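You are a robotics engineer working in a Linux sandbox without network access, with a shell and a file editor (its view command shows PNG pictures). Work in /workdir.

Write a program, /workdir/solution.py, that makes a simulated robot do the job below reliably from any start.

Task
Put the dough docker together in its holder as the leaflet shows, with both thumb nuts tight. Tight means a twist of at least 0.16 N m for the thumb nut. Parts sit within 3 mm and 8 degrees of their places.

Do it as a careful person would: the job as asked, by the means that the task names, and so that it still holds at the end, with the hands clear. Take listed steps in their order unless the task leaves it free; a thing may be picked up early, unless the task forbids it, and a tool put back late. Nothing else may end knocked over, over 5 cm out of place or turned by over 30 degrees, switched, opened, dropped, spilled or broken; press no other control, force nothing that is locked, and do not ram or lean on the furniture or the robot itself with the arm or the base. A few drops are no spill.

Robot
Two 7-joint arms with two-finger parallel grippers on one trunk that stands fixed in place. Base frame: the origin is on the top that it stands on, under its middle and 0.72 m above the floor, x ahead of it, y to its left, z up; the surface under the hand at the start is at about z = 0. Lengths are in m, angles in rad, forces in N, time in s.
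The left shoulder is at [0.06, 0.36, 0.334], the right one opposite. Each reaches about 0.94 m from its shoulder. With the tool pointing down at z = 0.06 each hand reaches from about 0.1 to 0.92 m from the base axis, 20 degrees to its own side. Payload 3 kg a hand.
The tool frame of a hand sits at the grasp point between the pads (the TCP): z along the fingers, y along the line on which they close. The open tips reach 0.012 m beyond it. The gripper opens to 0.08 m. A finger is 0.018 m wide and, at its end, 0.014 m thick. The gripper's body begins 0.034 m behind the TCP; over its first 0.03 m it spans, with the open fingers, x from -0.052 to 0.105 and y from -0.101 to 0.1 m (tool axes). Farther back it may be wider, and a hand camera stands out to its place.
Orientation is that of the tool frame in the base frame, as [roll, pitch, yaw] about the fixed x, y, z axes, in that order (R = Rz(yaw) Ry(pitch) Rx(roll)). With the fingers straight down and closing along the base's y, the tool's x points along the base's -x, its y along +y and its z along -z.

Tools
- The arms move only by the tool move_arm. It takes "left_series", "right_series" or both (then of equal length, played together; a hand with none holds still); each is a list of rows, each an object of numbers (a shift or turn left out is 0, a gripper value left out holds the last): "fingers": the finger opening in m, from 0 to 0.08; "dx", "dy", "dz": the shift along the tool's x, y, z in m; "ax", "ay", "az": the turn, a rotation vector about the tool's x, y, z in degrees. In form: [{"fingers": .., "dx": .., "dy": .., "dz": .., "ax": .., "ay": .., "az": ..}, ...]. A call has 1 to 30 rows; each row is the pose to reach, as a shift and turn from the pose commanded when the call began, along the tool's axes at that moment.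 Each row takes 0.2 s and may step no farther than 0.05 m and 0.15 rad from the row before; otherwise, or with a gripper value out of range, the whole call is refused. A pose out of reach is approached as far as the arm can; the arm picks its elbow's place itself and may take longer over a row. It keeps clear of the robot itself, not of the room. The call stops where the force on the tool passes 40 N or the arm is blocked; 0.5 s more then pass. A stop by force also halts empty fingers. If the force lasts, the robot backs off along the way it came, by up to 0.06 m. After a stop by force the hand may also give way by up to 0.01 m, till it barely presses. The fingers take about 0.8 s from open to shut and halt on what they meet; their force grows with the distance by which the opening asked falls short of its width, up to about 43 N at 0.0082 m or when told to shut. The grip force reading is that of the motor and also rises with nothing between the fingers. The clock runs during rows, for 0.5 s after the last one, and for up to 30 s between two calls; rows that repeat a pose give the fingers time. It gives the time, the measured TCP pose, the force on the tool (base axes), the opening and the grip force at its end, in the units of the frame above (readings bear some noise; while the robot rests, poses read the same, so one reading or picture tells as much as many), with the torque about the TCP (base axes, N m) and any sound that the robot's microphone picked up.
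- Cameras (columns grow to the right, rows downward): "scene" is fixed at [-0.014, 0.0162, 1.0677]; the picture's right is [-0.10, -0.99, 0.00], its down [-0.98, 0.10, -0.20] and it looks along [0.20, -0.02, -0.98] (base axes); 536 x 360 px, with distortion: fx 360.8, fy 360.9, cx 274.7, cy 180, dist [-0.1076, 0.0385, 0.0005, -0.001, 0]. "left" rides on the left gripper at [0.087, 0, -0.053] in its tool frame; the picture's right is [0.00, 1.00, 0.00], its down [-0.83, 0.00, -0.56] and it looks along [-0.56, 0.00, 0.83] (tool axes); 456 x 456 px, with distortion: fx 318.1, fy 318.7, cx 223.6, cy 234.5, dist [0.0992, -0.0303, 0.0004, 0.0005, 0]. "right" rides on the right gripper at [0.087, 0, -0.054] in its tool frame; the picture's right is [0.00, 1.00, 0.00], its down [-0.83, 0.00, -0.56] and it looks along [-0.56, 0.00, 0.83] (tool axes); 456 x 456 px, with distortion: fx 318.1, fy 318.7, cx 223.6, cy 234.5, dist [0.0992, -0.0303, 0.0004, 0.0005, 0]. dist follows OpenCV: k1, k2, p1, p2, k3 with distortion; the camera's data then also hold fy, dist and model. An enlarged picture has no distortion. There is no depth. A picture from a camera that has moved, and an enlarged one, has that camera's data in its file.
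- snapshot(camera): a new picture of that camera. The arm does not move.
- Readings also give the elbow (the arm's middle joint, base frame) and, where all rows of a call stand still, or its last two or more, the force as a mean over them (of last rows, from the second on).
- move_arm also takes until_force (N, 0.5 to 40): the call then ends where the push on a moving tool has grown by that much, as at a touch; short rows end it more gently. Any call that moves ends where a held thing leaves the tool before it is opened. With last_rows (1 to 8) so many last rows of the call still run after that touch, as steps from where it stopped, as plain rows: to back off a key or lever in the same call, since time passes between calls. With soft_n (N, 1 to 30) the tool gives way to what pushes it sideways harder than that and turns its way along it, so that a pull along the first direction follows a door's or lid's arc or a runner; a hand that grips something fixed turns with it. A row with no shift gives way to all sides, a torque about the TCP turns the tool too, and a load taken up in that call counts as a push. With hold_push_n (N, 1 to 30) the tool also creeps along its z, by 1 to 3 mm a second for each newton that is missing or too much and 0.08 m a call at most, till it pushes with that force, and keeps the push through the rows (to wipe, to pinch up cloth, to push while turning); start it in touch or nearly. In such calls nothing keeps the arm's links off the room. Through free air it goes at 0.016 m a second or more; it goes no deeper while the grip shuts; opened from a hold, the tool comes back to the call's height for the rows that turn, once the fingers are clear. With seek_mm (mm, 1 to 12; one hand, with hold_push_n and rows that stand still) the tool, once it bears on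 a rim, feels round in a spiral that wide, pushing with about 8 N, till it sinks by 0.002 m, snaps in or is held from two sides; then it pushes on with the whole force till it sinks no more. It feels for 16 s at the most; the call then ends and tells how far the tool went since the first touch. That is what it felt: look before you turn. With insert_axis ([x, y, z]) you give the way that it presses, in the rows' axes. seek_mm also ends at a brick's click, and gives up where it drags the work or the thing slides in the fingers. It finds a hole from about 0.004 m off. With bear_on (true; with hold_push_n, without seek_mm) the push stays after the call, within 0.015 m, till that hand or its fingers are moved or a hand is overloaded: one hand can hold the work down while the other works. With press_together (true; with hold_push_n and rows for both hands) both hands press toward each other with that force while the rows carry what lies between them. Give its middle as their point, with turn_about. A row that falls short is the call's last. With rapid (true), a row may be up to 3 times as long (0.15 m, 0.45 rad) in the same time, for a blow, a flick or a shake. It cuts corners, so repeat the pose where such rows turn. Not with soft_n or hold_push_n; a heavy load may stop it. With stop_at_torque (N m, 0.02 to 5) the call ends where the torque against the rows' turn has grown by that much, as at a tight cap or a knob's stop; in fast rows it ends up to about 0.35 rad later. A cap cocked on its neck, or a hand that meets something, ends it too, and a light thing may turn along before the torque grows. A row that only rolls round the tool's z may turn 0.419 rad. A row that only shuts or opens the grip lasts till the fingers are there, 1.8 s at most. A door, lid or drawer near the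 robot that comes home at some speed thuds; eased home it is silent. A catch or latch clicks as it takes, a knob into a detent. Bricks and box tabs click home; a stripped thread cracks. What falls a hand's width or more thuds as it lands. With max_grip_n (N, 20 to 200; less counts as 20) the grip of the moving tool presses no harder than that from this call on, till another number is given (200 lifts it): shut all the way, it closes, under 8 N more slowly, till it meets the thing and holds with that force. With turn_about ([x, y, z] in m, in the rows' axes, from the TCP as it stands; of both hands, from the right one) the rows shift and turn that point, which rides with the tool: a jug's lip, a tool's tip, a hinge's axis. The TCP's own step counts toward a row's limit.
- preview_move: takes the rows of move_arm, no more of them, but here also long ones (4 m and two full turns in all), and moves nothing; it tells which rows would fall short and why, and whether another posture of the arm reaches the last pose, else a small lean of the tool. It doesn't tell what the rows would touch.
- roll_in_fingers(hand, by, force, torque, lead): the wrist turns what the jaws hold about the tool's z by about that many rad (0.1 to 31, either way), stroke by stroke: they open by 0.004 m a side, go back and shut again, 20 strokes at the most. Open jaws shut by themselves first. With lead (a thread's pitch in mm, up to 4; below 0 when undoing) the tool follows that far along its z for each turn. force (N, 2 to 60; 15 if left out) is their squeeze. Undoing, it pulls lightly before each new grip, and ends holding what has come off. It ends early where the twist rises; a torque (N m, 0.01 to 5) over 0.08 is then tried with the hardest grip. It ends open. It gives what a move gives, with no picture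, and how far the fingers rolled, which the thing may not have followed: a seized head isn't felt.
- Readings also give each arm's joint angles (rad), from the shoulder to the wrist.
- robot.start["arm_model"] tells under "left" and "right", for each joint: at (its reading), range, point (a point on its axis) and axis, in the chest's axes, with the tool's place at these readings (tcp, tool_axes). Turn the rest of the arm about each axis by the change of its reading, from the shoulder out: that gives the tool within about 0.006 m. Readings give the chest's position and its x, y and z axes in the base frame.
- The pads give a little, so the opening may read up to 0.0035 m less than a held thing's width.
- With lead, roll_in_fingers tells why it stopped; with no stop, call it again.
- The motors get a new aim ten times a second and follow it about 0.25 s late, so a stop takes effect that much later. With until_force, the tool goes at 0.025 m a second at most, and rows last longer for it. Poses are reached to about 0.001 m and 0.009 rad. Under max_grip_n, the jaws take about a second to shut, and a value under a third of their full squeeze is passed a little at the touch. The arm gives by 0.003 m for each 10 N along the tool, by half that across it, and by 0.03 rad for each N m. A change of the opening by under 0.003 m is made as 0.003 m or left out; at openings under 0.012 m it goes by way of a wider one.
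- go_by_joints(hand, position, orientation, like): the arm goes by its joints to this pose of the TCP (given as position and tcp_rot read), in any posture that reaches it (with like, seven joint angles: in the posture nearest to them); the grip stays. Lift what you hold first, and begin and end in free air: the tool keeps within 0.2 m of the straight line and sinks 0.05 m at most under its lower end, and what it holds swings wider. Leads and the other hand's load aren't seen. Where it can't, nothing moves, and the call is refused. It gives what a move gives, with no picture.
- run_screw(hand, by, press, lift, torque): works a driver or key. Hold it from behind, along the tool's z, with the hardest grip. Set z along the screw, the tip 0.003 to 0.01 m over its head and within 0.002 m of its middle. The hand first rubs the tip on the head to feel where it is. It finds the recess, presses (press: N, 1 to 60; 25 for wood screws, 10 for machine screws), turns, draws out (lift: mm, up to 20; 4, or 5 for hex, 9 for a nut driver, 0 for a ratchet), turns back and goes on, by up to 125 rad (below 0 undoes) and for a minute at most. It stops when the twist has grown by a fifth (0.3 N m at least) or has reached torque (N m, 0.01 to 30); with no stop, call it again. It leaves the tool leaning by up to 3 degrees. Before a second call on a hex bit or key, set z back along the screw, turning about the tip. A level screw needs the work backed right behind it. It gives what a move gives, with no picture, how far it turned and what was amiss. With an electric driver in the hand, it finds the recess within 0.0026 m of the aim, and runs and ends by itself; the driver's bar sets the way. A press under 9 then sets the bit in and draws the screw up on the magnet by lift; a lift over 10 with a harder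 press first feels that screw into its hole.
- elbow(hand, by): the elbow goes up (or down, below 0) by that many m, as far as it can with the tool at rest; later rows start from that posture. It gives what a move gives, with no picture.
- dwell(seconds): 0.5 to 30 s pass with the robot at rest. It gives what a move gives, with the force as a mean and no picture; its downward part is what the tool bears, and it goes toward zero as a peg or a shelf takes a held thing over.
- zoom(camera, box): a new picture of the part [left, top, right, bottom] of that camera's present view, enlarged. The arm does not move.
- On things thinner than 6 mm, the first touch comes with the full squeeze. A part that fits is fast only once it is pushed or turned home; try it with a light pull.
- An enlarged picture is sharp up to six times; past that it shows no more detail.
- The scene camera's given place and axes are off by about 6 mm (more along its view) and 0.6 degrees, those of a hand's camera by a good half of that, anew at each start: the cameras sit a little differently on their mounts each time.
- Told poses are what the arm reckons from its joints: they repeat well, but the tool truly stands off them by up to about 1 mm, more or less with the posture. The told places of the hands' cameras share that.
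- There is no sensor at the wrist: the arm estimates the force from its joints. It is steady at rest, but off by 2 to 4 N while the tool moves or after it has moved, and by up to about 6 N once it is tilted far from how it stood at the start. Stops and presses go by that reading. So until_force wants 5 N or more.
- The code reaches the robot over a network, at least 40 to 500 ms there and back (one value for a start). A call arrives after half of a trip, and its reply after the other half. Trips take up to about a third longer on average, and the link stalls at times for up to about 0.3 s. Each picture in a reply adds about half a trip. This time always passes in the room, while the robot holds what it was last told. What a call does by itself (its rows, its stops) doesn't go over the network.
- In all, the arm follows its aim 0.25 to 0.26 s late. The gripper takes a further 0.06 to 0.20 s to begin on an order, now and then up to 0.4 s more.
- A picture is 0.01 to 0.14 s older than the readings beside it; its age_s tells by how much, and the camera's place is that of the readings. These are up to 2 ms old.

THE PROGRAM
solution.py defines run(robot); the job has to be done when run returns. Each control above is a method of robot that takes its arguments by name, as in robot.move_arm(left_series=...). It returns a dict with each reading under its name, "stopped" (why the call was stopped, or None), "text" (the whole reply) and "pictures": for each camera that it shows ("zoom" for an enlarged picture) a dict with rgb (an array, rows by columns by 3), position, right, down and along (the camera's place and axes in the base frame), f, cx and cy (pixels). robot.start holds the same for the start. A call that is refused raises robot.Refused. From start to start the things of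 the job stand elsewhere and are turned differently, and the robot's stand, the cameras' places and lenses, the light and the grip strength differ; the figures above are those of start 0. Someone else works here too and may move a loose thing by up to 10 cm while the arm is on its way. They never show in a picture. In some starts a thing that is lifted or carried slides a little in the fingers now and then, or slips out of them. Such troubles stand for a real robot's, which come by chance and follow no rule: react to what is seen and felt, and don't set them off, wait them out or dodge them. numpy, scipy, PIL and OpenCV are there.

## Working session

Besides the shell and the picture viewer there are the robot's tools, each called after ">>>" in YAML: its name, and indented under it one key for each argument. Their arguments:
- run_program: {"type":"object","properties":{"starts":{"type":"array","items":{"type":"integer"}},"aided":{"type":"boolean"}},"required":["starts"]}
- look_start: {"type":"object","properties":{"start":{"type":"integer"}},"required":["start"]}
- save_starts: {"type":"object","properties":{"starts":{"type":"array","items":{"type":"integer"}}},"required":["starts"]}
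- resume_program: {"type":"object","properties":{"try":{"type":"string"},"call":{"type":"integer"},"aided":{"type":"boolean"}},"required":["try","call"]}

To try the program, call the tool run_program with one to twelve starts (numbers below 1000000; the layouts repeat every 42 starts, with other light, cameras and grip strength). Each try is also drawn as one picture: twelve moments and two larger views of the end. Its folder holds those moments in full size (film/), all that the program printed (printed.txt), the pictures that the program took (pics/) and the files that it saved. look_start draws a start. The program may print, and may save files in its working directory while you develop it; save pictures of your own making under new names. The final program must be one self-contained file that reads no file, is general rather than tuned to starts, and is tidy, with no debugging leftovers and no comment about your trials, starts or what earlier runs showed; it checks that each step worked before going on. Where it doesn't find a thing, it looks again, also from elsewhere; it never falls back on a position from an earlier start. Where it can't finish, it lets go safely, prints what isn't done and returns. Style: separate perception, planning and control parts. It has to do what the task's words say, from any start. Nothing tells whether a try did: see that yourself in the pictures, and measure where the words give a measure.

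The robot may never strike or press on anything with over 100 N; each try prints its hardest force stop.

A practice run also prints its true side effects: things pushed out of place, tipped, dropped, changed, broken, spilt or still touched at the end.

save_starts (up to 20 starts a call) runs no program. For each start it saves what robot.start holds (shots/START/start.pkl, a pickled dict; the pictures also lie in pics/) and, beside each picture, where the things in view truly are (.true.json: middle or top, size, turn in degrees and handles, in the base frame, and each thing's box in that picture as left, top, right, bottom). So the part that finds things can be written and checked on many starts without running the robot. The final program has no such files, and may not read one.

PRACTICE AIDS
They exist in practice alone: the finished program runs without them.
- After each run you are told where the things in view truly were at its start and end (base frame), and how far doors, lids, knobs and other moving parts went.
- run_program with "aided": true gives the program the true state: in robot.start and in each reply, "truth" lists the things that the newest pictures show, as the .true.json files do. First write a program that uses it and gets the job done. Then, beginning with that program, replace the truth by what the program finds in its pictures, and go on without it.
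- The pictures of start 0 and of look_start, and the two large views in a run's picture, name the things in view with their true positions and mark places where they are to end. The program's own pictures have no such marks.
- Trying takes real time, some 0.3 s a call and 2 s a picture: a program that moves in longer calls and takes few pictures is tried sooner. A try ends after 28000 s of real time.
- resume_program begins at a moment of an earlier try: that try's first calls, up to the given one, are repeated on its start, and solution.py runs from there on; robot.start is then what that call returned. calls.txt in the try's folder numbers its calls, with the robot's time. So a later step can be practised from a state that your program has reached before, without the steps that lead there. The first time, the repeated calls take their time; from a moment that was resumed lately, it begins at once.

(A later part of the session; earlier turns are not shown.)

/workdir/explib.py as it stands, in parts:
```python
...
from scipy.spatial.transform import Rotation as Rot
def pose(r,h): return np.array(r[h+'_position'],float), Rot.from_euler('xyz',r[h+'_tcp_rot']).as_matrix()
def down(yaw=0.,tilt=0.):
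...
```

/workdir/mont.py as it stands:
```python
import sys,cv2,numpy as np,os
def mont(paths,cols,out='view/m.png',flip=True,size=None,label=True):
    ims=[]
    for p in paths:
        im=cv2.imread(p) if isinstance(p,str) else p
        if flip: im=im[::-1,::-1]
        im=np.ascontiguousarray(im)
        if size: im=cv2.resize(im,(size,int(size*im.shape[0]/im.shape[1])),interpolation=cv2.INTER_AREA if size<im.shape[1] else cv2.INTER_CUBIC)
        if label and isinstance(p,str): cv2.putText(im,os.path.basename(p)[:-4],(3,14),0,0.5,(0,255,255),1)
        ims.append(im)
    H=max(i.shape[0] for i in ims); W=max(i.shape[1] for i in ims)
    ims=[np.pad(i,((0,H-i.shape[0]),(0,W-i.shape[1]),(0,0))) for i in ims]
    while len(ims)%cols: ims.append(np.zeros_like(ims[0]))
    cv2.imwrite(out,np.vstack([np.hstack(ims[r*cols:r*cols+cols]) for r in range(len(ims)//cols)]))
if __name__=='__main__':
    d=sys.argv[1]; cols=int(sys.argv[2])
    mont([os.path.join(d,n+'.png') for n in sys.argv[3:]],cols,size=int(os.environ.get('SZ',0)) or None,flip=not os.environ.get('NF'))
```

```bash
mkdir -p /workdir/src && cd /workdir && cat > src/a_common.py <<'E'
"""Puts the dough docker together in its holder and tightens its two thumb nuts.

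The file has four parts: perception (what the hand cameras show), planning (which hand goes
where, clear of what), control (the calls to the robot) and the job itself.
Lengths are in metres and angles in radians unless a name or a comment says otherwise.
"""
from dataclasses import dataclass

import cv2
import numpy as np
from scipy import ndimage
from scipy.optimize import least_squares
from scipy.spatial.transform import Rotation

MM = 1e-3
DEG = np.pi / 180
UP = np.array([0.0, 0.0, 1.0])
SIDES = ("left", "right")


def turn(vector):
    """The rotation matrix of a rotation vector."""
    return cv2.Rodrigues(np.asarray(vector, float))[0]


def turn_vector(matrix):
    return Rotation.from_matrix(matrix).as_rotvec()


def wrap(angle, period=2 * np.pi):
    return (angle + period / 2) % period - period / 2


class Pose:
    """A rigid placement: `pose @ pose` chains two, `pose @ points` places points."""

    def __init__(self, t=(0.0, 0.0, 0.0), R=None):
        self.t = np.array(t, float)
        self.R = np.eye(3) if R is None else np.array(R, float)

    def __matmul__(self, other):
        if isinstance(other, Pose):
            return Pose(self @ other.t, self.R @ other.R)
        return np.asarray(other, float) @ self.R.T + self.t

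    def inverse(self):
        return Pose(-self.R.T @ self.t, self.R.T)

    def shifted(self, shift):
        return Pose(self.t + shift, self.R)

    def at_height(self, z):
        return Pose([self.t[0], self.t[1], z], self.R)

    def turned(self, vector, about=None):
        """Turned by a rotation vector of the outer frame, about a point (or its own origin)."""
        about = self.t if about is None else about
        rotation = turn(vector)
        return Pose(about + rotation @ (self.t - about), rotation @ self.R)

    @property
    def yaw(self):
        return float(np.arctan2(self.R[1, 0], self.R[0, 0]))

    @property
    def lean(self):
        """The angle between its z axis and the vertical."""
        return float(np.arccos(np.clip(self.R[2, 2], -1, 1)))


def upright(position, yaw=0.0):
    return Pose(position, turn(yaw * UP))


def pointing_down(yaw, tilt=0.0):
    """Tool axes with the camera behind the fingers as seen along `yaw`; `tilt` raises the camera."""
    return turn(yaw * UP) @ np.diag([-1.0, 1.0, -1.0]) @ turn([0.0, tilt, 0.0])


def heading(tool):
    """The yaw of a tool pose, as `pointing_down` counts it."""
    return float(np.arctan2(-tool.R[0, 1], tool.R[1, 1]))
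E
cat > src/b_models.py <<'E'


# ======================================================================================
# Perception: the shapes of the things
# ======================================================================================

def circle(radius, z, x=0.0, start=0.0, stop=2 * np.pi):
    """Points and tangents along a level circle or arc (mm)."""
    count = int(np.clip(radius * 8, 28, 80) * (stop - start) / (2 * np.pi))
    a = start + (np.arange(count) + 0.5) * (stop - start) / count
    points = np.c_[x + radius * np.cos(a), radius * np.sin(a), np.full(count, z)]
    return points, np.c_[-np.sin(a), np.cos(a), np.zeros(count)]


def segment(start, stop, step=0.8):
    """Points and tangents along a straight edge (mm)."""
    start, stop = np.array(start, float), np.array(stop, float)
    length = np.linalg.norm(stop - start)
    count = max(2, int(length / step))
    points = start + np.outer((np.arange(count) + 0.5) / count, stop - start)
    return points, np.tile((stop - start) / length, (count, 1))


def flanks(start, stop, radii, eye, step=0.8):
    """The two outline edges of a cylinder or slim cone as seen from `eye` (mm)."""
    start, stop = np.array(start, float), np.array(stop, float)
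    side = np.cross(stop - start, eye - start)
    side /= np.linalg.norm(side) + 1e-9
    return [segment(start + s * radii[0] * side, stop + s * radii[1] * side, step) for s in (-1, 1)]


class Shape:
    """A solid that tells which of its edges an eye sees. Its own figures are in mm."""

    def curves(self, eye):
        raise NotImplementedError

    def contains(self, points):
        raise NotImplementedError

    def edges(self, eye):
        """Points (m) and tangents of the edges in sight of `eye` (m), in the shape's frame."""
        eye = np.asarray(eye) / MM
        points, tangents = (np.vstack(part) for part in zip(*self.curves(eye)))
        towards = eye - points
        towards /= np.linalg.norm(towards, axis=1, keepdims=True)
        probes = points[:, None] + np.geomspace(0.6, 50, 22)[:, None] * towards[:, None]
        seen = ~self.contains(probes).any(axis=1)
        return points[seen] * MM, tangents[seen]


def in_tube(points, inner, outer, low, high, x=0.0, slack=0.15):
    radius, z = np.hypot(points[..., 0] - x, points[..., 1]), points[..., 2]
    return (radius > inner + slack) & (radius < outer - slack) & (z > low + slack) & (z < high - slack)


class Ring(Shape):
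    """A chamfered ring. As with every part, the origin is the middle of its upper face."""

    def __init__(self, radius, height, bore=5.5, mouth=1.0, bevel=0.5):
        self.radius, self.height, self.bore, self.mouth, self.bevel = radius, height, bore, mouth, bevel

    def curves(self, eye):
        r, h, b = self.radius, self.height, self.bevel
        return [circle(self.bore + self.mouth, 0), circle(self.bore, -self.mouth),
                circle(self.bore, self.mouth - h), circle(r - b, 0), circle(r, -b), circle(r, b - h),
                *flanks((0, 0, -b), (0, 0, b - h), (r, r), eye)]

    def contains(self, points):
        depth = -points[..., 2]
        inner = self.bore + np.maximum(0, self.mouth - depth)
        outer = self.radius - np.maximum(0, self.bevel - depth)
        return in_tube(points, inner, outer, -self.height, 0)


class Wheel(Ring):
    """A hub with twelve pins, the first along x."""
    PITCH = np.pi / 6
    REACH = 29.0
    PIN_RADII = (3.5, 1.7)

    def curves(self, eye):
        r = self.radius
        found = [circle(self.bore + self.mouth, 0), circle(self.bore, -self.mouth),
                 circle(self.bore, self.mouth - self.height), circle(r - self.bevel, 0)]
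        middle = np.array([0, 0, -self.height / 2])
        for a in np.arange(12) * self.PITCH:
            out = np.array([np.cos(a), np.sin(a), 0])
            found += flanks(middle + (r + 1) * out, middle + (self.REACH - 1) * out, self.PIN_RADII, eye, 1.3)
        return found

    def contains(self, points):
        radius = np.hypot(points[..., 0], points[..., 1])
        off = wrap(np.arctan2(points[..., 1], points[..., 0]), self.PITCH)
        along = radius * np.cos(off)
        beside = np.hypot(radius * np.sin(off), points[..., 2] + self.height / 2)
        girth = np.interp(along, (self.radius + 1, self.REACH - 1), self.PIN_RADII) - 0.5
        return super().contains(points) | ((along > self.radius) & (along < self.REACH) & (beside < girth))


class Nut(Shape):
    """A knurled head on a short neck."""
    radius, height, bore, face, head = 12.7, 16.0, 3.3, 12.2, 12.0

    def curves(self, eye):
        return [circle(self.bore, 0), circle(self.bore, 0), circle(self.face, 0), circle(self.face, -self.head),
                *flanks((0, 0, -1), (0, 0, 1 - self.head), (self.radius, self.radius), eye)]

    def contains(self, points):
        return in_tube(points, self.bore, self.face, -self.head, 0)


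STUD_SPAN = 52.0


class Plate(Shape):
    """The side plate, its two holes along x."""
    radius, height, bore, half = 13.0, 9.0, 3.6, 25.0

    def curves(self, eye):
        r, found = self.radius, []
        for s in (-1, 1):
            found += [circle(self.bore, 0, s * STUD_SPAN / 2)] * 2
            for z in (0, -self.height):
                found += [circle(r, z, s * self.half, -s * np.pi / 2, -s * np.pi / 2 + np.pi),
                          segment((-self.half, s * r, z), (self.half, s * r, z), 1.5)]
        return found

    def contains(self, points):
        x, y, z = np.abs(points[..., 0]), points[..., 1], points[..., 2]
        body = np.hypot(np.maximum(0, x - self.half), y) < self.radius - 0.15
        return body & (np.hypot(x - STUD_SPAN / 2, y) > self.bore + 0.15) & (z < -0.15) & (z > 0.15 - self.height)


class Stud(Shape):
    """The upper end of the axle or of the bridge post; the origin is the tip of its thread."""
    LENGTH = 19.3

    def __init__(self, radius, bevel, bare):
        self.radius, self.bevel, self.bare = radius, bevel, bare

    def curves(self, eye):
        r, top, b = self.radius, -self.LENGTH, self.bevel
        found = [circle(2, 0), circle(2, 0), *flanks((0, 0, 0), (0, 0, -2), (2, 3), eye, 0.5),
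                 *flanks((0, 0, -2), (0, 0, max(top, -self.bare)), (2.95, 2.95), eye, 0.6)]
        if self.bare > self.LENGTH:
            found += [circle(2.9, top), circle(r - b, top), circle(r, top - b)]
        if self.bare > self.LENGTH + 3:
            found += flanks((0, 0, top - b), (0, 0, -self.bare), (r, r), eye)
        return found

    def contains(self, points):
        z = points[..., 2]
        shaft = self.radius - np.maximum(0, z + self.LENGTH + self.bevel)
        outer = np.where(z > -self.LENGTH, np.minimum(2.9, 2 - z / 2), shaft)
        return in_tube(points, -1, outer, -150, 0)
E
cat > src/c_vision.py <<'E'


# ======================================================================================
# Perception: pictures, and fitting a shape to one
# ======================================================================================

class View:
    """An undistorted picture of a hand camera; `mount` corrects the camera's told pose."""

    def __init__(self, picture, mount):
        self.image = np.sqrt(np.asarray(picture["rgb"], np.float32) / 255 + 0.01)
        self.f = float(picture["f"])
        self.centre = np.array([picture["cx"], picture["cy"]], float)
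        u, _, v = np.linalg.svd(np.c_[picture["right"], picture["down"], picture["along"]])
        self.told = Pose(picture["position"], u @ v)
        self.camera = self.told @ mount
        self.size = np.array(self.image.shape[1::-1])
        self._slopes = {}

    def project(self, points, camera=None):
        local = (camera or self.camera).inverse() @ points
        return self.centre + self.f * local[..., :2] / np.maximum(local[..., 2:], 1e-3)

    def pixel_size(self, point):
        return (self.camera.inverse() @ point)[2] / self.f

    def inside(self, pixels, border=2):
        return np.all((pixels >= border) & (pixels <= self.size - 1 - border), axis=-1)

    def rays(self, pixels):
        flat = (np.asarray(pixels, float) - self.centre) / self.f
        return np.concatenate([flat, np.ones_like(flat[..., :1])], axis=-1) @ self.camera.R.T

    def on_level(self, pixels, z):
        """Where the sight lines of pixels meet the level plane at height z."""
        rays = self.rays(pixels)
        return self.camera.t + rays * (z - self.camera.t[2]) / rays[..., 2:]

    def plane_map(self, z):
        """The homography from (x, y) on the level plane at height z to pixels."""
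        lens = np.array([[self.f, 0, self.centre[0]], [0, self.f, self.centre[1]], [0, 0, 1]])
        world = self.camera.inverse()
        return lens @ np.c_[world.R[:, :2], world @ (z * UP)]

    def slopes(self, blur):
        if blur not in self._slopes:
            self._slopes[blur] = Slopes(self.image, blur)
        return self._slopes[blur]


def sample(image, pixels):
    pixels = np.asarray(pixels, np.float32).reshape(len(pixels), -1, 2)
    return cv2.remap(image, pixels, None, cv2.INTER_LINEAR, borderMode=cv2.BORDER_CONSTANT)


class Slopes:
    """The colour gradients of a picture.

    `field` holds each pixel's edge direction as a doubled angle, near unit length on any clear
    edge and near zero in grain, so that it depends on neither light nor the sign of the contrast.
    """

    def __init__(self, image, blur, valid=None):
        smooth = cv2.GaussianBlur(image, (0, 0), blur)
        self.dx, self.dy = (cv2.Scharr(smooth, cv2.CV_32F, *order, scale=blur / 32) for order in ((1, 0), (0, 1)))
        xx, yy, xy = ((a * b).sum(axis=2) for a, b in ((self.dx, self.dx), (self.dy, self.dy), (self.dx, self.dy)))
        energy = xx + yy
        self.grain = 8 * float(np.quantile(energy if valid is None else energy[valid], 0.3)) + 2e-5
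        self.field = np.dstack([xx - yy, 2 * xy]) / (energy + self.grain)[..., None]

    def agreement(self, pixels, normals):
        """How well the picture's edges run like a model's: 1 at best, about 0 by chance."""
        return (sample(self.field, pixels)[:, 0] * doubled(normals)).sum(axis=1)

    def nearest_edges(self, pixels, normals, reach):
        """For each point, the offset of the likeliest edge along its normal, and a weight."""
        steps = np.arange(-np.ceil(reach) - 1, np.ceil(reach) + 2)
        probes = pixels[:, None] + steps[:, None] * normals[:, None]
        dx, dy = sample(self.dx, probes), sample(self.dy, probes)
        nx, ny = normals[:, 0, None, None], normals[:, 1, None, None]
        across, along = ((dx * nx + dy * ny) ** 2).sum(axis=2), ((dy * nx - dx * ny) ** 2).sum(axis=2)
        before, here, after = (np.sqrt(across[:, i:len(steps) - 2 + i]) for i in range(3))
        clear = (across / (across + 4 * along + self.grain))[:, 1:-1] * ((here >= before) & (here > after))
        best = np.argmax(clear * here ** 0.3 * np.exp(-0.5 * (steps[1:-1] / (0.6 * reach)) ** 2), axis=1)
        before, here, after, weight = (a[np.arange(len(best)), best] for a in (before, here, after, clear))
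        fraction = 0.5 * (after - before) / np.maximum(2 * here - before - after, 1e-9)
        return steps[1:-1][best] + np.clip(fraction, -0.5, 0.5), weight


def doubled(normals):
    return np.c_[normals[:, 0] ** 2 - normals[:, 1] ** 2, 2 * normals[:, 0] * normals[:, 1]]


def outline(view, shape, pose):
    """The shape's edge points in the picture: their places in space, pixels and unit normals."""
    points, tangents = shape.edges(pose.inverse() @ view.camera.t)
    points, tangents = pose @ points, tangents @ pose.R.T
    pixels = view.project(points)
    along = view.project(points + 1e-4 * tangents) - pixels
    normals = along[:, ::-1] * (-1, 1) / (np.linalg.norm(along, axis=1, keepdims=True) + 1e-12)
    return points, pixels, normals


def match_map(field, pixels, normals, anchor):
    """The mean agreement of an outline, for its anchor put on each pixel of an edge field."""
    offsets = pixels - anchor
    low = np.minimum(np.floor(offsets.min(axis=0)), 0).astype(int)
    size = np.maximum(np.floor(offsets.max(axis=0)), 0).astype(int) - low + 2
    corner = np.floor(offsets).astype(int)
    part = offsets - corner
    kernel = np.zeros((size[1], size[0], 2), np.float32)
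    for step in ((0, 0), (0, 1), (1, 0), (1, 1)):
        share = np.prod(np.where(step, part, 1 - part), axis=1, keepdims=True)
        column, row = (corner + step - low).T
        np.add.at(kernel, (row, column), share * doubled(normals) / len(pixels))
    return sum(cv2.filter2D(np.ascontiguousarray(field[..., i]), -1, kernel[..., i], anchor=tuple((-low).tolist()),
                            borderType=cv2.BORDER_CONSTANT) for i in range(2))


@dataclass
class Fit:
    pose: Pose
    score: float


def fit_score(view, shape, pose):
    _, pixels, normals = outline(view, shape, pose)
    return float(view.slopes(1.5).agreement(pixels, normals).mean())


def refine(view, shape, pose, prior, spread, reaches=(6, 4, 3, 2, 2)):
    """Draws a pose onto the picture's edges; `spread` (3 shifts, 3 turns) ties it to `prior`."""
    for reach in reaches:
        points, pixels, normals = outline(view, shape, pose)
        offsets, weights = view.slopes(1.5).nearest_edges(pixels, normals, reach)
        weights = weights * view.inside(pixels, reach + 2) * 40 / len(points)
        moves = [np.broadcast_to(axis, points.shape) for axis in np.eye(3)]
        moves += [np.cross(axis, points - pose.t) for axis in np.eye(3)]
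        jacobian = np.array([((view.project(points + 1e-5 * m) - pixels) * normals).sum(axis=1) for m in moves]).T / 1e-5
        drift = np.r_[pose.t - prior.t, turn_vector(pose.R @ prior.R.T)]
        stiffness = np.diag(np.asarray(spread, float) ** -2)
        step = np.zeros(6)
        for _ in range(4):
            trust = weights / (1 + ((offsets - jacobian @ step) / (0.35 * reach)) ** 2)
            weighted = jacobian.T * trust
            step = np.linalg.solve(weighted @ jacobian + stiffness, weighted @ offsets - stiffness @ drift)
        pose = pose.turned(step[3:]).shifted(step[:3])
    return Fit(pose, fit_score(view, shape, pose))


def locate(view, shape, guesses, radius, spread, tries=3):
    """The best fit of a shape within `radius` (level, as seen) of any of the guessed poses."""
    pixel = view.pixel_size(guesses[0].t)
    shrink = int(np.clip(round(0.25 * MM / pixel), 1, 3))
    field = Slopes(cv2.resize(view.image, None, fx=1 / shrink, fy=1 / shrink, interpolation=cv2.INTER_AREA), 1.0).field
    grid = np.dstack(np.meshgrid(np.arange(field.shape[1]), np.arange(field.shape[0]))) * shrink + (shrink - 1) / 2
    starts = []
    for guess in guesses:
        _, pixels, normals = outline(view, shape, guess)
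        anchor = view.project(guess.t)
        scores = match_map(field, pixels / shrink, normals, anchor / shrink)
        scores[np.linalg.norm(grid - anchor, axis=2) > radius / pixel + shrink] = -1
        peaks = (scores == cv2.dilate(scores, np.ones((3, 3), np.uint8))) & (scores > max(0.75 * scores.max(), -1))
        starts += [(score, guess, spot) for score, spot in zip(scores[peaks], grid[peaks])]
    fits = [Fit(guesses[0], -1.0)]
    for _, guess, spot in sorted(starts, key=lambda start: -start[0])[:tries]:
        moved = Pose(view.on_level(spot, guess.t[2]), guess.R)
        fits.append(refine(view, shape, moved, moved, spread))
    return max(fits, key=lambda fit: fit.score)
E
cat > dev.py <<'E'
import glob,pickle,numpy as np,cv2,sys,os
for _f in sorted(glob.glob('/workdir/src/*.py')): exec(compile(open(_f).read(),_f,'exec'))
from mont import mont
def overlay(view,shape,pose,scale=1,col=(0,255,0),im=None):
    if im is None:
        im=np.ascontiguousarray((np.clip(view.image**2-0.01,0,1)*255).astype(np.uint8)[:,:,::-1])
        if scale!=1: im=cv2.resize(im,None,fx=scale,fy=scale,interpolation=cv2.INTER_CUBIC)
    if shape is not None:
        _,px,_=outline(view,shape,pose)
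        for p in px: cv2.circle(im,tuple(np.round(((p+.5)*scale-.5)*16).astype(int).tolist()),12,col,-1,cv2.LINE_AA,4)
    return im
def undist(p):
    if 'dist' not in p: return p
    K=np.array([[p['f'],0,p['cx']],[0,p['fy'],p['cy']],[0,0,1]]); K2=np.array([[330.9,0,224.0],[0,330.9,234.2],[0,0,1]])
    q=dict(p); q['rgb']=cv2.undistort(p['rgb'],K,np.array(p['dist']),None,K2); q.update(f=330.9,cx=224.0,cy=234.2); return q
E
cat > t1.py <<'E'
from dev import *
import time
M=Pose(np.array([2.18,0.39,-1.92])*MM,turn([0.1*DEG,0,0]))
def V(n): return View(pickle.load(open('runs/'+n+'.pkl','rb'))['pic'],M)
S=dict(collar=Ring(12.5,9),spacer=Ring(11,10),wheel=Wheel(19,9,mouth=0.6),nut=Nut(),plate=Plate(),A=Stud(5,0.7,40),B=Stud(9,0.3,35))
P=dict(nut=[0.251,-0.089,0.016,0],plate=[0.315,-0.106,0.009,57],wheel=[0.407,-0.135,0.009,64],spacer=[0.409,-0.275,0.010,0],collar=[0.134,-0.079,0.009,0],A=[0.2304,0.0206,0.1634,0],B=[0.2818,0.0202,0.1633,0])
ims=[]
for k,n in [('collar','006_start0/collar_a'),('spacer','006_start0/spacer_a'),('wheel','006_start0/wheel_a'),('nut','006_start0/nut_a'),('plate','006_start0/plate_a'),('wheel','008_start0/wheel0'),('nut','008_start0/nut0'),('plate','008_start0/plate0'),('A','007_start0/A1'),('A','007_start0/A2'),('B','007_start0/B1'),('B','007_start0/B3')]:
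    v=V(n); t=time.time()
    f=locate(v,S[k],[upright(P[k][:3],P[k][3]*DEG)],0.01,[.01,.01,.0005,.002,.002,.1])
    print(k,np.round(f.pose.t*1000,2),np.round(turn_vector(f.pose.R)/DEG,1),'%.2f'%f.score,'%.2fs'%(time.time()-t))
    ims.append(overlay(v,S[k],f.pose))
mont(ims,4)
E
python3 t1.py
```

```text
collar [134.53 -77.34   8.1 ] [-0.1  0.   0.1] 0.93 0.05s
spacer [ 410.07 -274.92    9.13] [-0.   0.1 -3.3] 0.94 0.04s
wheel [ 407.36 -134.55    8.71] [ 0.   0.  63.5] 0.84 0.05s
nut [251.7  -87.05  14.46] [-0.   0.   0.1] 0.67 0.05s
plate [ 315.42 -107.12    9.27] [ 0.  -0.  55.9] 0.50 0.10s
wheel [ 407.19 -134.57    8.74] [ 0.   0.  63.3] 0.76 0.10s
nut [252.46 -86.89  14.27] [-0.1  0.  -0.1] 0.78 0.03s
plate [ 315.26 -106.99    9.33] [ 0.  -0.  56.2] 0.54 0.08s
A [230.33  22.   162.78] [0.  0.  0.4] 0.51 0.04s
A [230.42  20.78 163.19] [0.1 0.  0.6] 0.66 0.03s
B [282.2   22.19 162.41] [ 0.   0.  -0.4] 0.74 0.04s
B [281.78  20.39 163.14] [0.  0.  2.5] 0.84 0.04s
```

View /workdir/view/m.png

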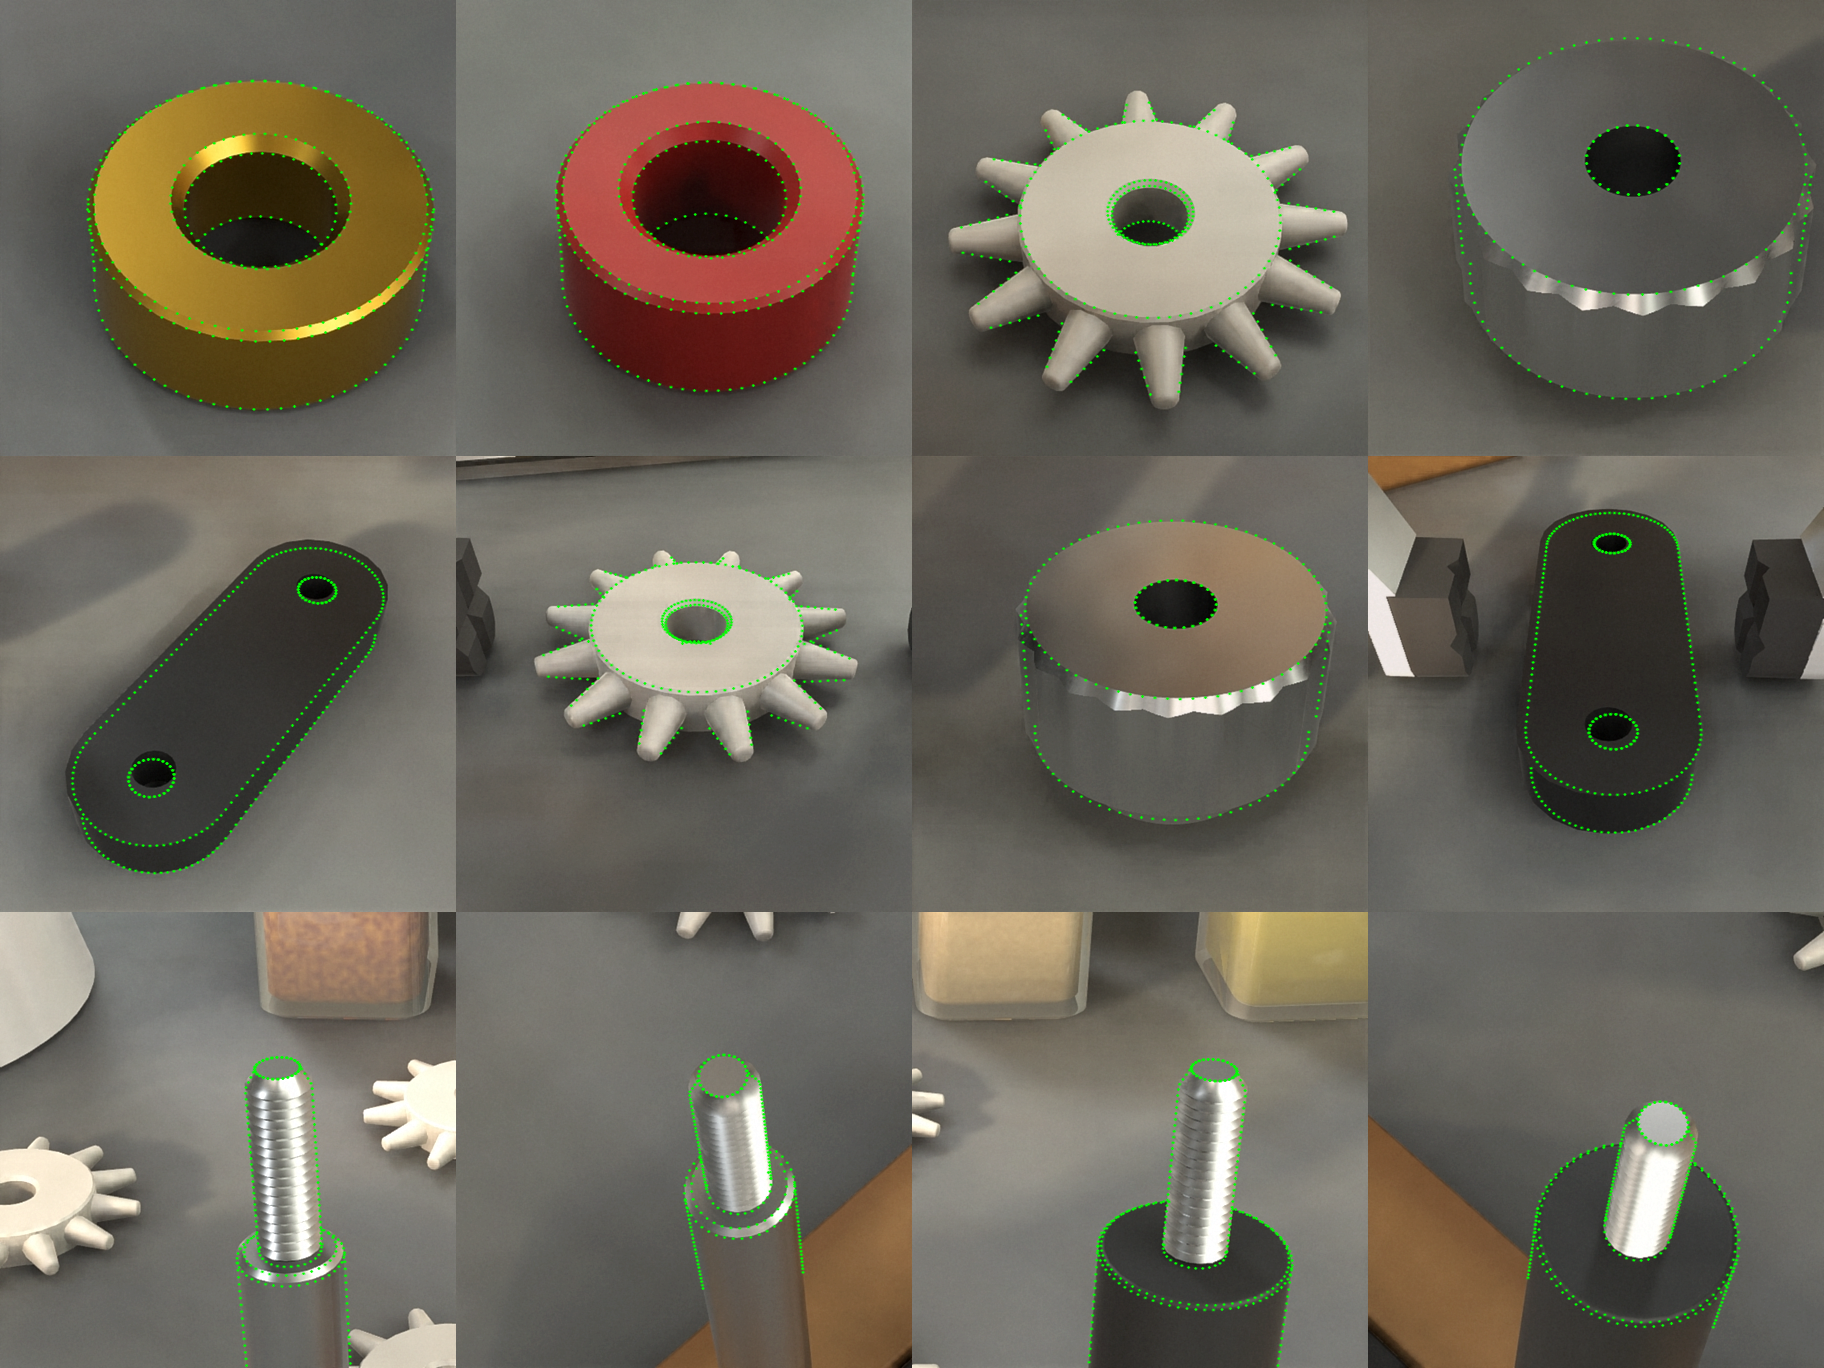

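```bash
cd /workdir && ls -la && ls src runs && cat src/a_common.py && cat src/b_models.py
```

```text
total 72
drwxr-xr-x  8 agent agent 4096 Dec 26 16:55 .
drwxr-xr-x 22 root  root  4096 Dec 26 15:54 ..
-rw-r--r--  1 agent agent  917 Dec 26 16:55 dev.py
-rw-r--r--  1 agent agent 6689 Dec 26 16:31 explib.py
-rw-r--r--  1 agent agent 1033 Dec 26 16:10 mont.py
drwxr-xr-x  2 agent agent 4096 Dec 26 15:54 pics
drwxr-xr-x 14 agent agent 4096 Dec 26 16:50 runs
drwxr-xr-x 48 agent agent 4096 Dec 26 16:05 shots
-rw-r--r--  1 agent agent 8294 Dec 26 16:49 solution.py
drwxr-xr-x  2 agent agent 4096 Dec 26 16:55 src
drwxr-xr-x  3 agent agent 4096 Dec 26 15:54 start0
-rw-r--r--  1 agent agent 1420 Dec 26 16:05 stats.py
-rw-r--r--  1 agent agent 1134 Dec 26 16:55 t1.py
-rw-r--r--  1 agent agent 2096 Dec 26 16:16 tri.py
drwxr-xr-x  2 agent agent 4096 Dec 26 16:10 view
runs:
002_start1
005_start0
006_start0
007_start0
008_start0
009_start0
010_start0
011_start0
012_start0
012_start15
012_start18
012_start27

src:
a_common.py
b_models.py
c_vision.py
"""Puts the dough docker together in its holder and tightens its two thumb nuts.

The file has four parts: perception (what the hand cameras show), planning (which hand goes
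where, clear of what), control (the calls to the robot) and the job itself.
Lengths are in metres and angles in radians unless a name or a comment says otherwise.
"""
from dataclasses import dataclass

import cv2
import numpy as np
from scipy import ndimage
from scipy.optimize import least_squares
from scipy.spatial.transform import Rotation

MM = 1e-3
DEG = np.pi / 180
UP = np.array([0.0, 0.0, 1.0])
SIDES = ("left", "right")


def turn(vector):
    """The rotation matrix of a rotation vector."""
    return cv2.Rodrigues(np.asarray(vector, float))[0]


def turn_vector(matrix):
    return Rotation.from_matrix(matrix).as_rotvec()


def wrap(angle, period=2 * np.pi):
    return (angle + period / 2) % period - period / 2


class Pose:
    """A rigid placement: `pose @ pose` chains two, `pose @ points` places points."""

    def __init__(self, t=(0.0, 0.0, 0.0), R=None):
        self.t = np.array(t, float)
        self.R = np.eye(3) if R is None else np.array(R, float)

    def __matmul__(self, other):
        if isinstance(other, Pose):
            return Pose(self @ other.t, self.R @ other.R)
        return np.asarray(other, float) @ self.R.T + self.t

    def inverse(self):
        return Pose(-self.R.T @ self.t, self.R.T)

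    def shifted(self, shift):
        return Pose(self.t + shift, self.R)

    def at_height(self, z):
        return Pose([self.t[0], self.t[1], z], self.R)

    def turned(self, vector, about=None):
        """Turned by a rotation vector of the outer frame, about a point (or its own origin)."""
        about = self.t if about is None else about
        rotation = turn(vector)
        return Pose(about + rotation @ (self.t - about), rotation @ self.R)

    @property
    def yaw(self):
        return float(np.arctan2(self.R[1, 0], self.R[0, 0]))

    @property
    def lean(self):
        """The angle between its z axis and the vertical."""
        return float(np.arccos(np.clip(self.R[2, 2], -1, 1)))


def upright(position, yaw=0.0):
    return Pose(position, turn(yaw * UP))


def pointing_down(yaw, tilt=0.0):
    """Tool axes with the camera behind the fingers as seen along `yaw`; `tilt` raises the camera."""
    return turn(yaw * UP) @ np.diag([-1.0, 1.0, -1.0]) @ turn([0.0, tilt, 0.0])


def heading(tool):
    """The yaw of a tool pose, as `pointing_down` counts it."""
    return float(np.arctan2(-tool.R[0, 1], tool.R[1, 1]))


# ======================================================================================
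# Perception: the shapes of the things
# ======================================================================================

def circle(radius, z, x=0.0, start=0.0, stop=2 * np.pi):
    """Points and tangents along a level circle or arc (mm)."""
    count = int(np.clip(radius * 8, 28, 80) * (stop - start) / (2 * np.pi))
    a = start + (np.arange(count) + 0.5) * (stop - start) / count
    points = np.c_[x + radius * np.cos(a), radius * np.sin(a), np.full(count, z)]
    return points, np.c_[-np.sin(a), np.cos(a), np.zeros(count)]


def segment(start, stop, step=0.8):
    """Points and tangents along a straight edge (mm)."""
    start, stop = np.array(start, float), np.array(stop, float)
    length = np.linalg.norm(stop - start)
    count = max(2, int(length / step))
    points = start + np.outer((np.arange(count) + 0.5) / count, stop - start)
    return points, np.tile((stop - start) / length, (count, 1))


def flanks(start, stop, radii, eye, step=0.8):
    """The two outline edges of a cylinder or slim cone as seen from `eye` (mm)."""
    start, stop = np.array(start, float), np.array(stop, float)
    side = np.cross(stop - start, eye - start)
    side /= np.linalg.norm(side) + 1e-9
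    return [segment(start + s * radii[0] * side, stop + s * radii[1] * side, step) for s in (-1, 1)]


class Shape:
    """A solid that tells which of its edges an eye sees. Its own figures are in mm."""

    def curves(self, eye):
        raise NotImplementedError

    def contains(self, points):
        raise NotImplementedError

    def edges(self, eye):
        """Points (m) and tangents of the edges in sight of `eye` (m), in the shape's frame."""
        eye = np.asarray(eye) / MM
        points, tangents = (np.vstack(part) for part in zip(*self.curves(eye)))
        towards = eye - points
        towards /= np.linalg.norm(towards, axis=1, keepdims=True)
        probes = points[:, None] + np.geomspace(0.6, 50, 22)[:, None] * towards[:, None]
        seen = ~self.contains(probes).any(axis=1)
        return points[seen] * MM, tangents[seen]


def in_tube(points, inner, outer, low, high, x=0.0, slack=0.15):
    radius, z = np.hypot(points[..., 0] - x, points[..., 1]), points[..., 2]
    return (radius > inner + slack) & (radius < outer - slack) & (z > low + slack) & (z < high - slack)


class Ring(Shape):
    """A chamfered ring. As with every part, the origin is the middle of its upper face."""

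    def __init__(self, radius, height, bore=5.5, mouth=1.0, bevel=0.5):
        self.radius, self.height, self.bore, self.mouth, self.bevel = radius, height, bore, mouth, bevel

    def curves(self, eye):
        r, h, b = self.radius, self.height, self.bevel
        return [circle(self.bore + self.mouth, 0), circle(self.bore, -self.mouth),
                circle(self.bore, self.mouth - h), circle(r - b, 0), circle(r, -b), circle(r, b - h),
                *flanks((0, 0, -b), (0, 0, b - h), (r, r), eye)]

    def contains(self, points):
        depth = -points[..., 2]
        inner = self.bore + np.maximum(0, self.mouth - depth)
        outer = self.radius - np.maximum(0, self.bevel - depth)
        return in_tube(points, inner, outer, -self.height, 0)


class Wheel(Ring):
    """A hub with twelve pins, the first along x."""
    PITCH = np.pi / 6
    REACH = 29.0
    PIN_RADII = (3.5, 1.7)

    def curves(self, eye):
        r = self.radius
        found = [circle(self.bore + self.mouth, 0), circle(self.bore, -self.mouth),
                 circle(self.bore, self.mouth - self.height), circle(r - self.bevel, 0)]
        middle = np.array([0, 0, -self.height / 2])
        for a in np.arange(12) * self.PITCH:
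            out = np.array([np.cos(a), np.sin(a), 0])
            found += flanks(middle + (r + 1) * out, middle + (self.REACH - 1) * out, self.PIN_RADII, eye, 1.3)
        return found

    def contains(self, points):
        radius = np.hypot(points[..., 0], points[..., 1])
        off = wrap(np.arctan2(points[..., 1], points[..., 0]), self.PITCH)
        along = radius * np.cos(off)
        beside = np.hypot(radius * np.sin(off), points[..., 2] + self.height / 2)
        girth = np.interp(along, (self.radius + 1, self.REACH - 1), self.PIN_RADII) - 0.5
        return super().contains(points) | ((along > self.radius) & (along < self.REACH) & (beside < girth))


class Nut(Shape):
    """A knurled head on a short neck."""
    radius, height, bore, face, head = 12.7, 16.0, 3.3, 12.2, 12.0

    def curves(self, eye):
        return [circle(self.bore, 0), circle(self.bore, 0), circle(self.face, 0), circle(self.face, -self.head),
                *flanks((0, 0, -1), (0, 0, 1 - self.head), (self.radius, self.radius), eye)]

    def contains(self, points):
        return in_tube(points, self.bore, self.face, -self.head, 0)


STUD_SPAN = 52.0


class Plate(Shape):
    """The side plate, its two holes along x."""
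    radius, height, bore, half = 13.0, 9.0, 3.6, 25.0

    def curves(self, eye):
        r, found = self.radius, []
        for s in (-1, 1):
            found += [circle(self.bore, 0, s * STUD_SPAN / 2)] * 2
            for z in (0, -self.height):
                found += [circle(r, z, s * self.half, -s * np.pi / 2, -s * np.pi / 2 + np.pi),
                          segment((-self.half, s * r, z), (self.half, s * r, z), 1.5)]
        return found

    def contains(self, points):
        x, y, z = np.abs(points[..., 0]), points[..., 1], points[..., 2]
        body = np.hypot(np.maximum(0, x - self.half), y) < self.radius - 0.15
        return body & (np.hypot(x - STUD_SPAN / 2, y) > self.bore + 0.15) & (z < -0.15) & (z > 0.15 - self.height)


class Stud(Shape):
    """The upper end of the axle or of the bridge post; the origin is the tip of its thread."""
    LENGTH = 19.3

    def __init__(self, radius, bevel, bare):
        self.radius, self.bevel, self.bare = radius, bevel, bare

    def curves(self, eye):
        r, top, b = self.radius, -self.LENGTH, self.bevel
        found = [circle(2, 0), circle(2, 0), *flanks((0, 0, 0), (0, 0, -2), (2, 3), eye, 0.5),
                 *flanks((0, 0, -2), (0, 0, max(top, -self.bare)), (2.95, 2.95), eye, 0.6)]
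        if self.bare > self.LENGTH:
            found += [circle(2.9, top), circle(r - b, top), circle(r, top - b)]
        if self.bare > self.LENGTH + 3:
            found += flanks((0, 0, top - b), (0, 0, -self.bare), (r, r), eye)
        return found

    def contains(self, points):
        z = points[..., 2]
        shaft = self.radius - np.maximum(0, z + self.LENGTH + self.bevel)
        outer = np.where(z > -self.LENGTH, np.minimum(2.9, 2 - z / 2), shaft)
        return in_tube(points, -1, outer, -150, 0)
```

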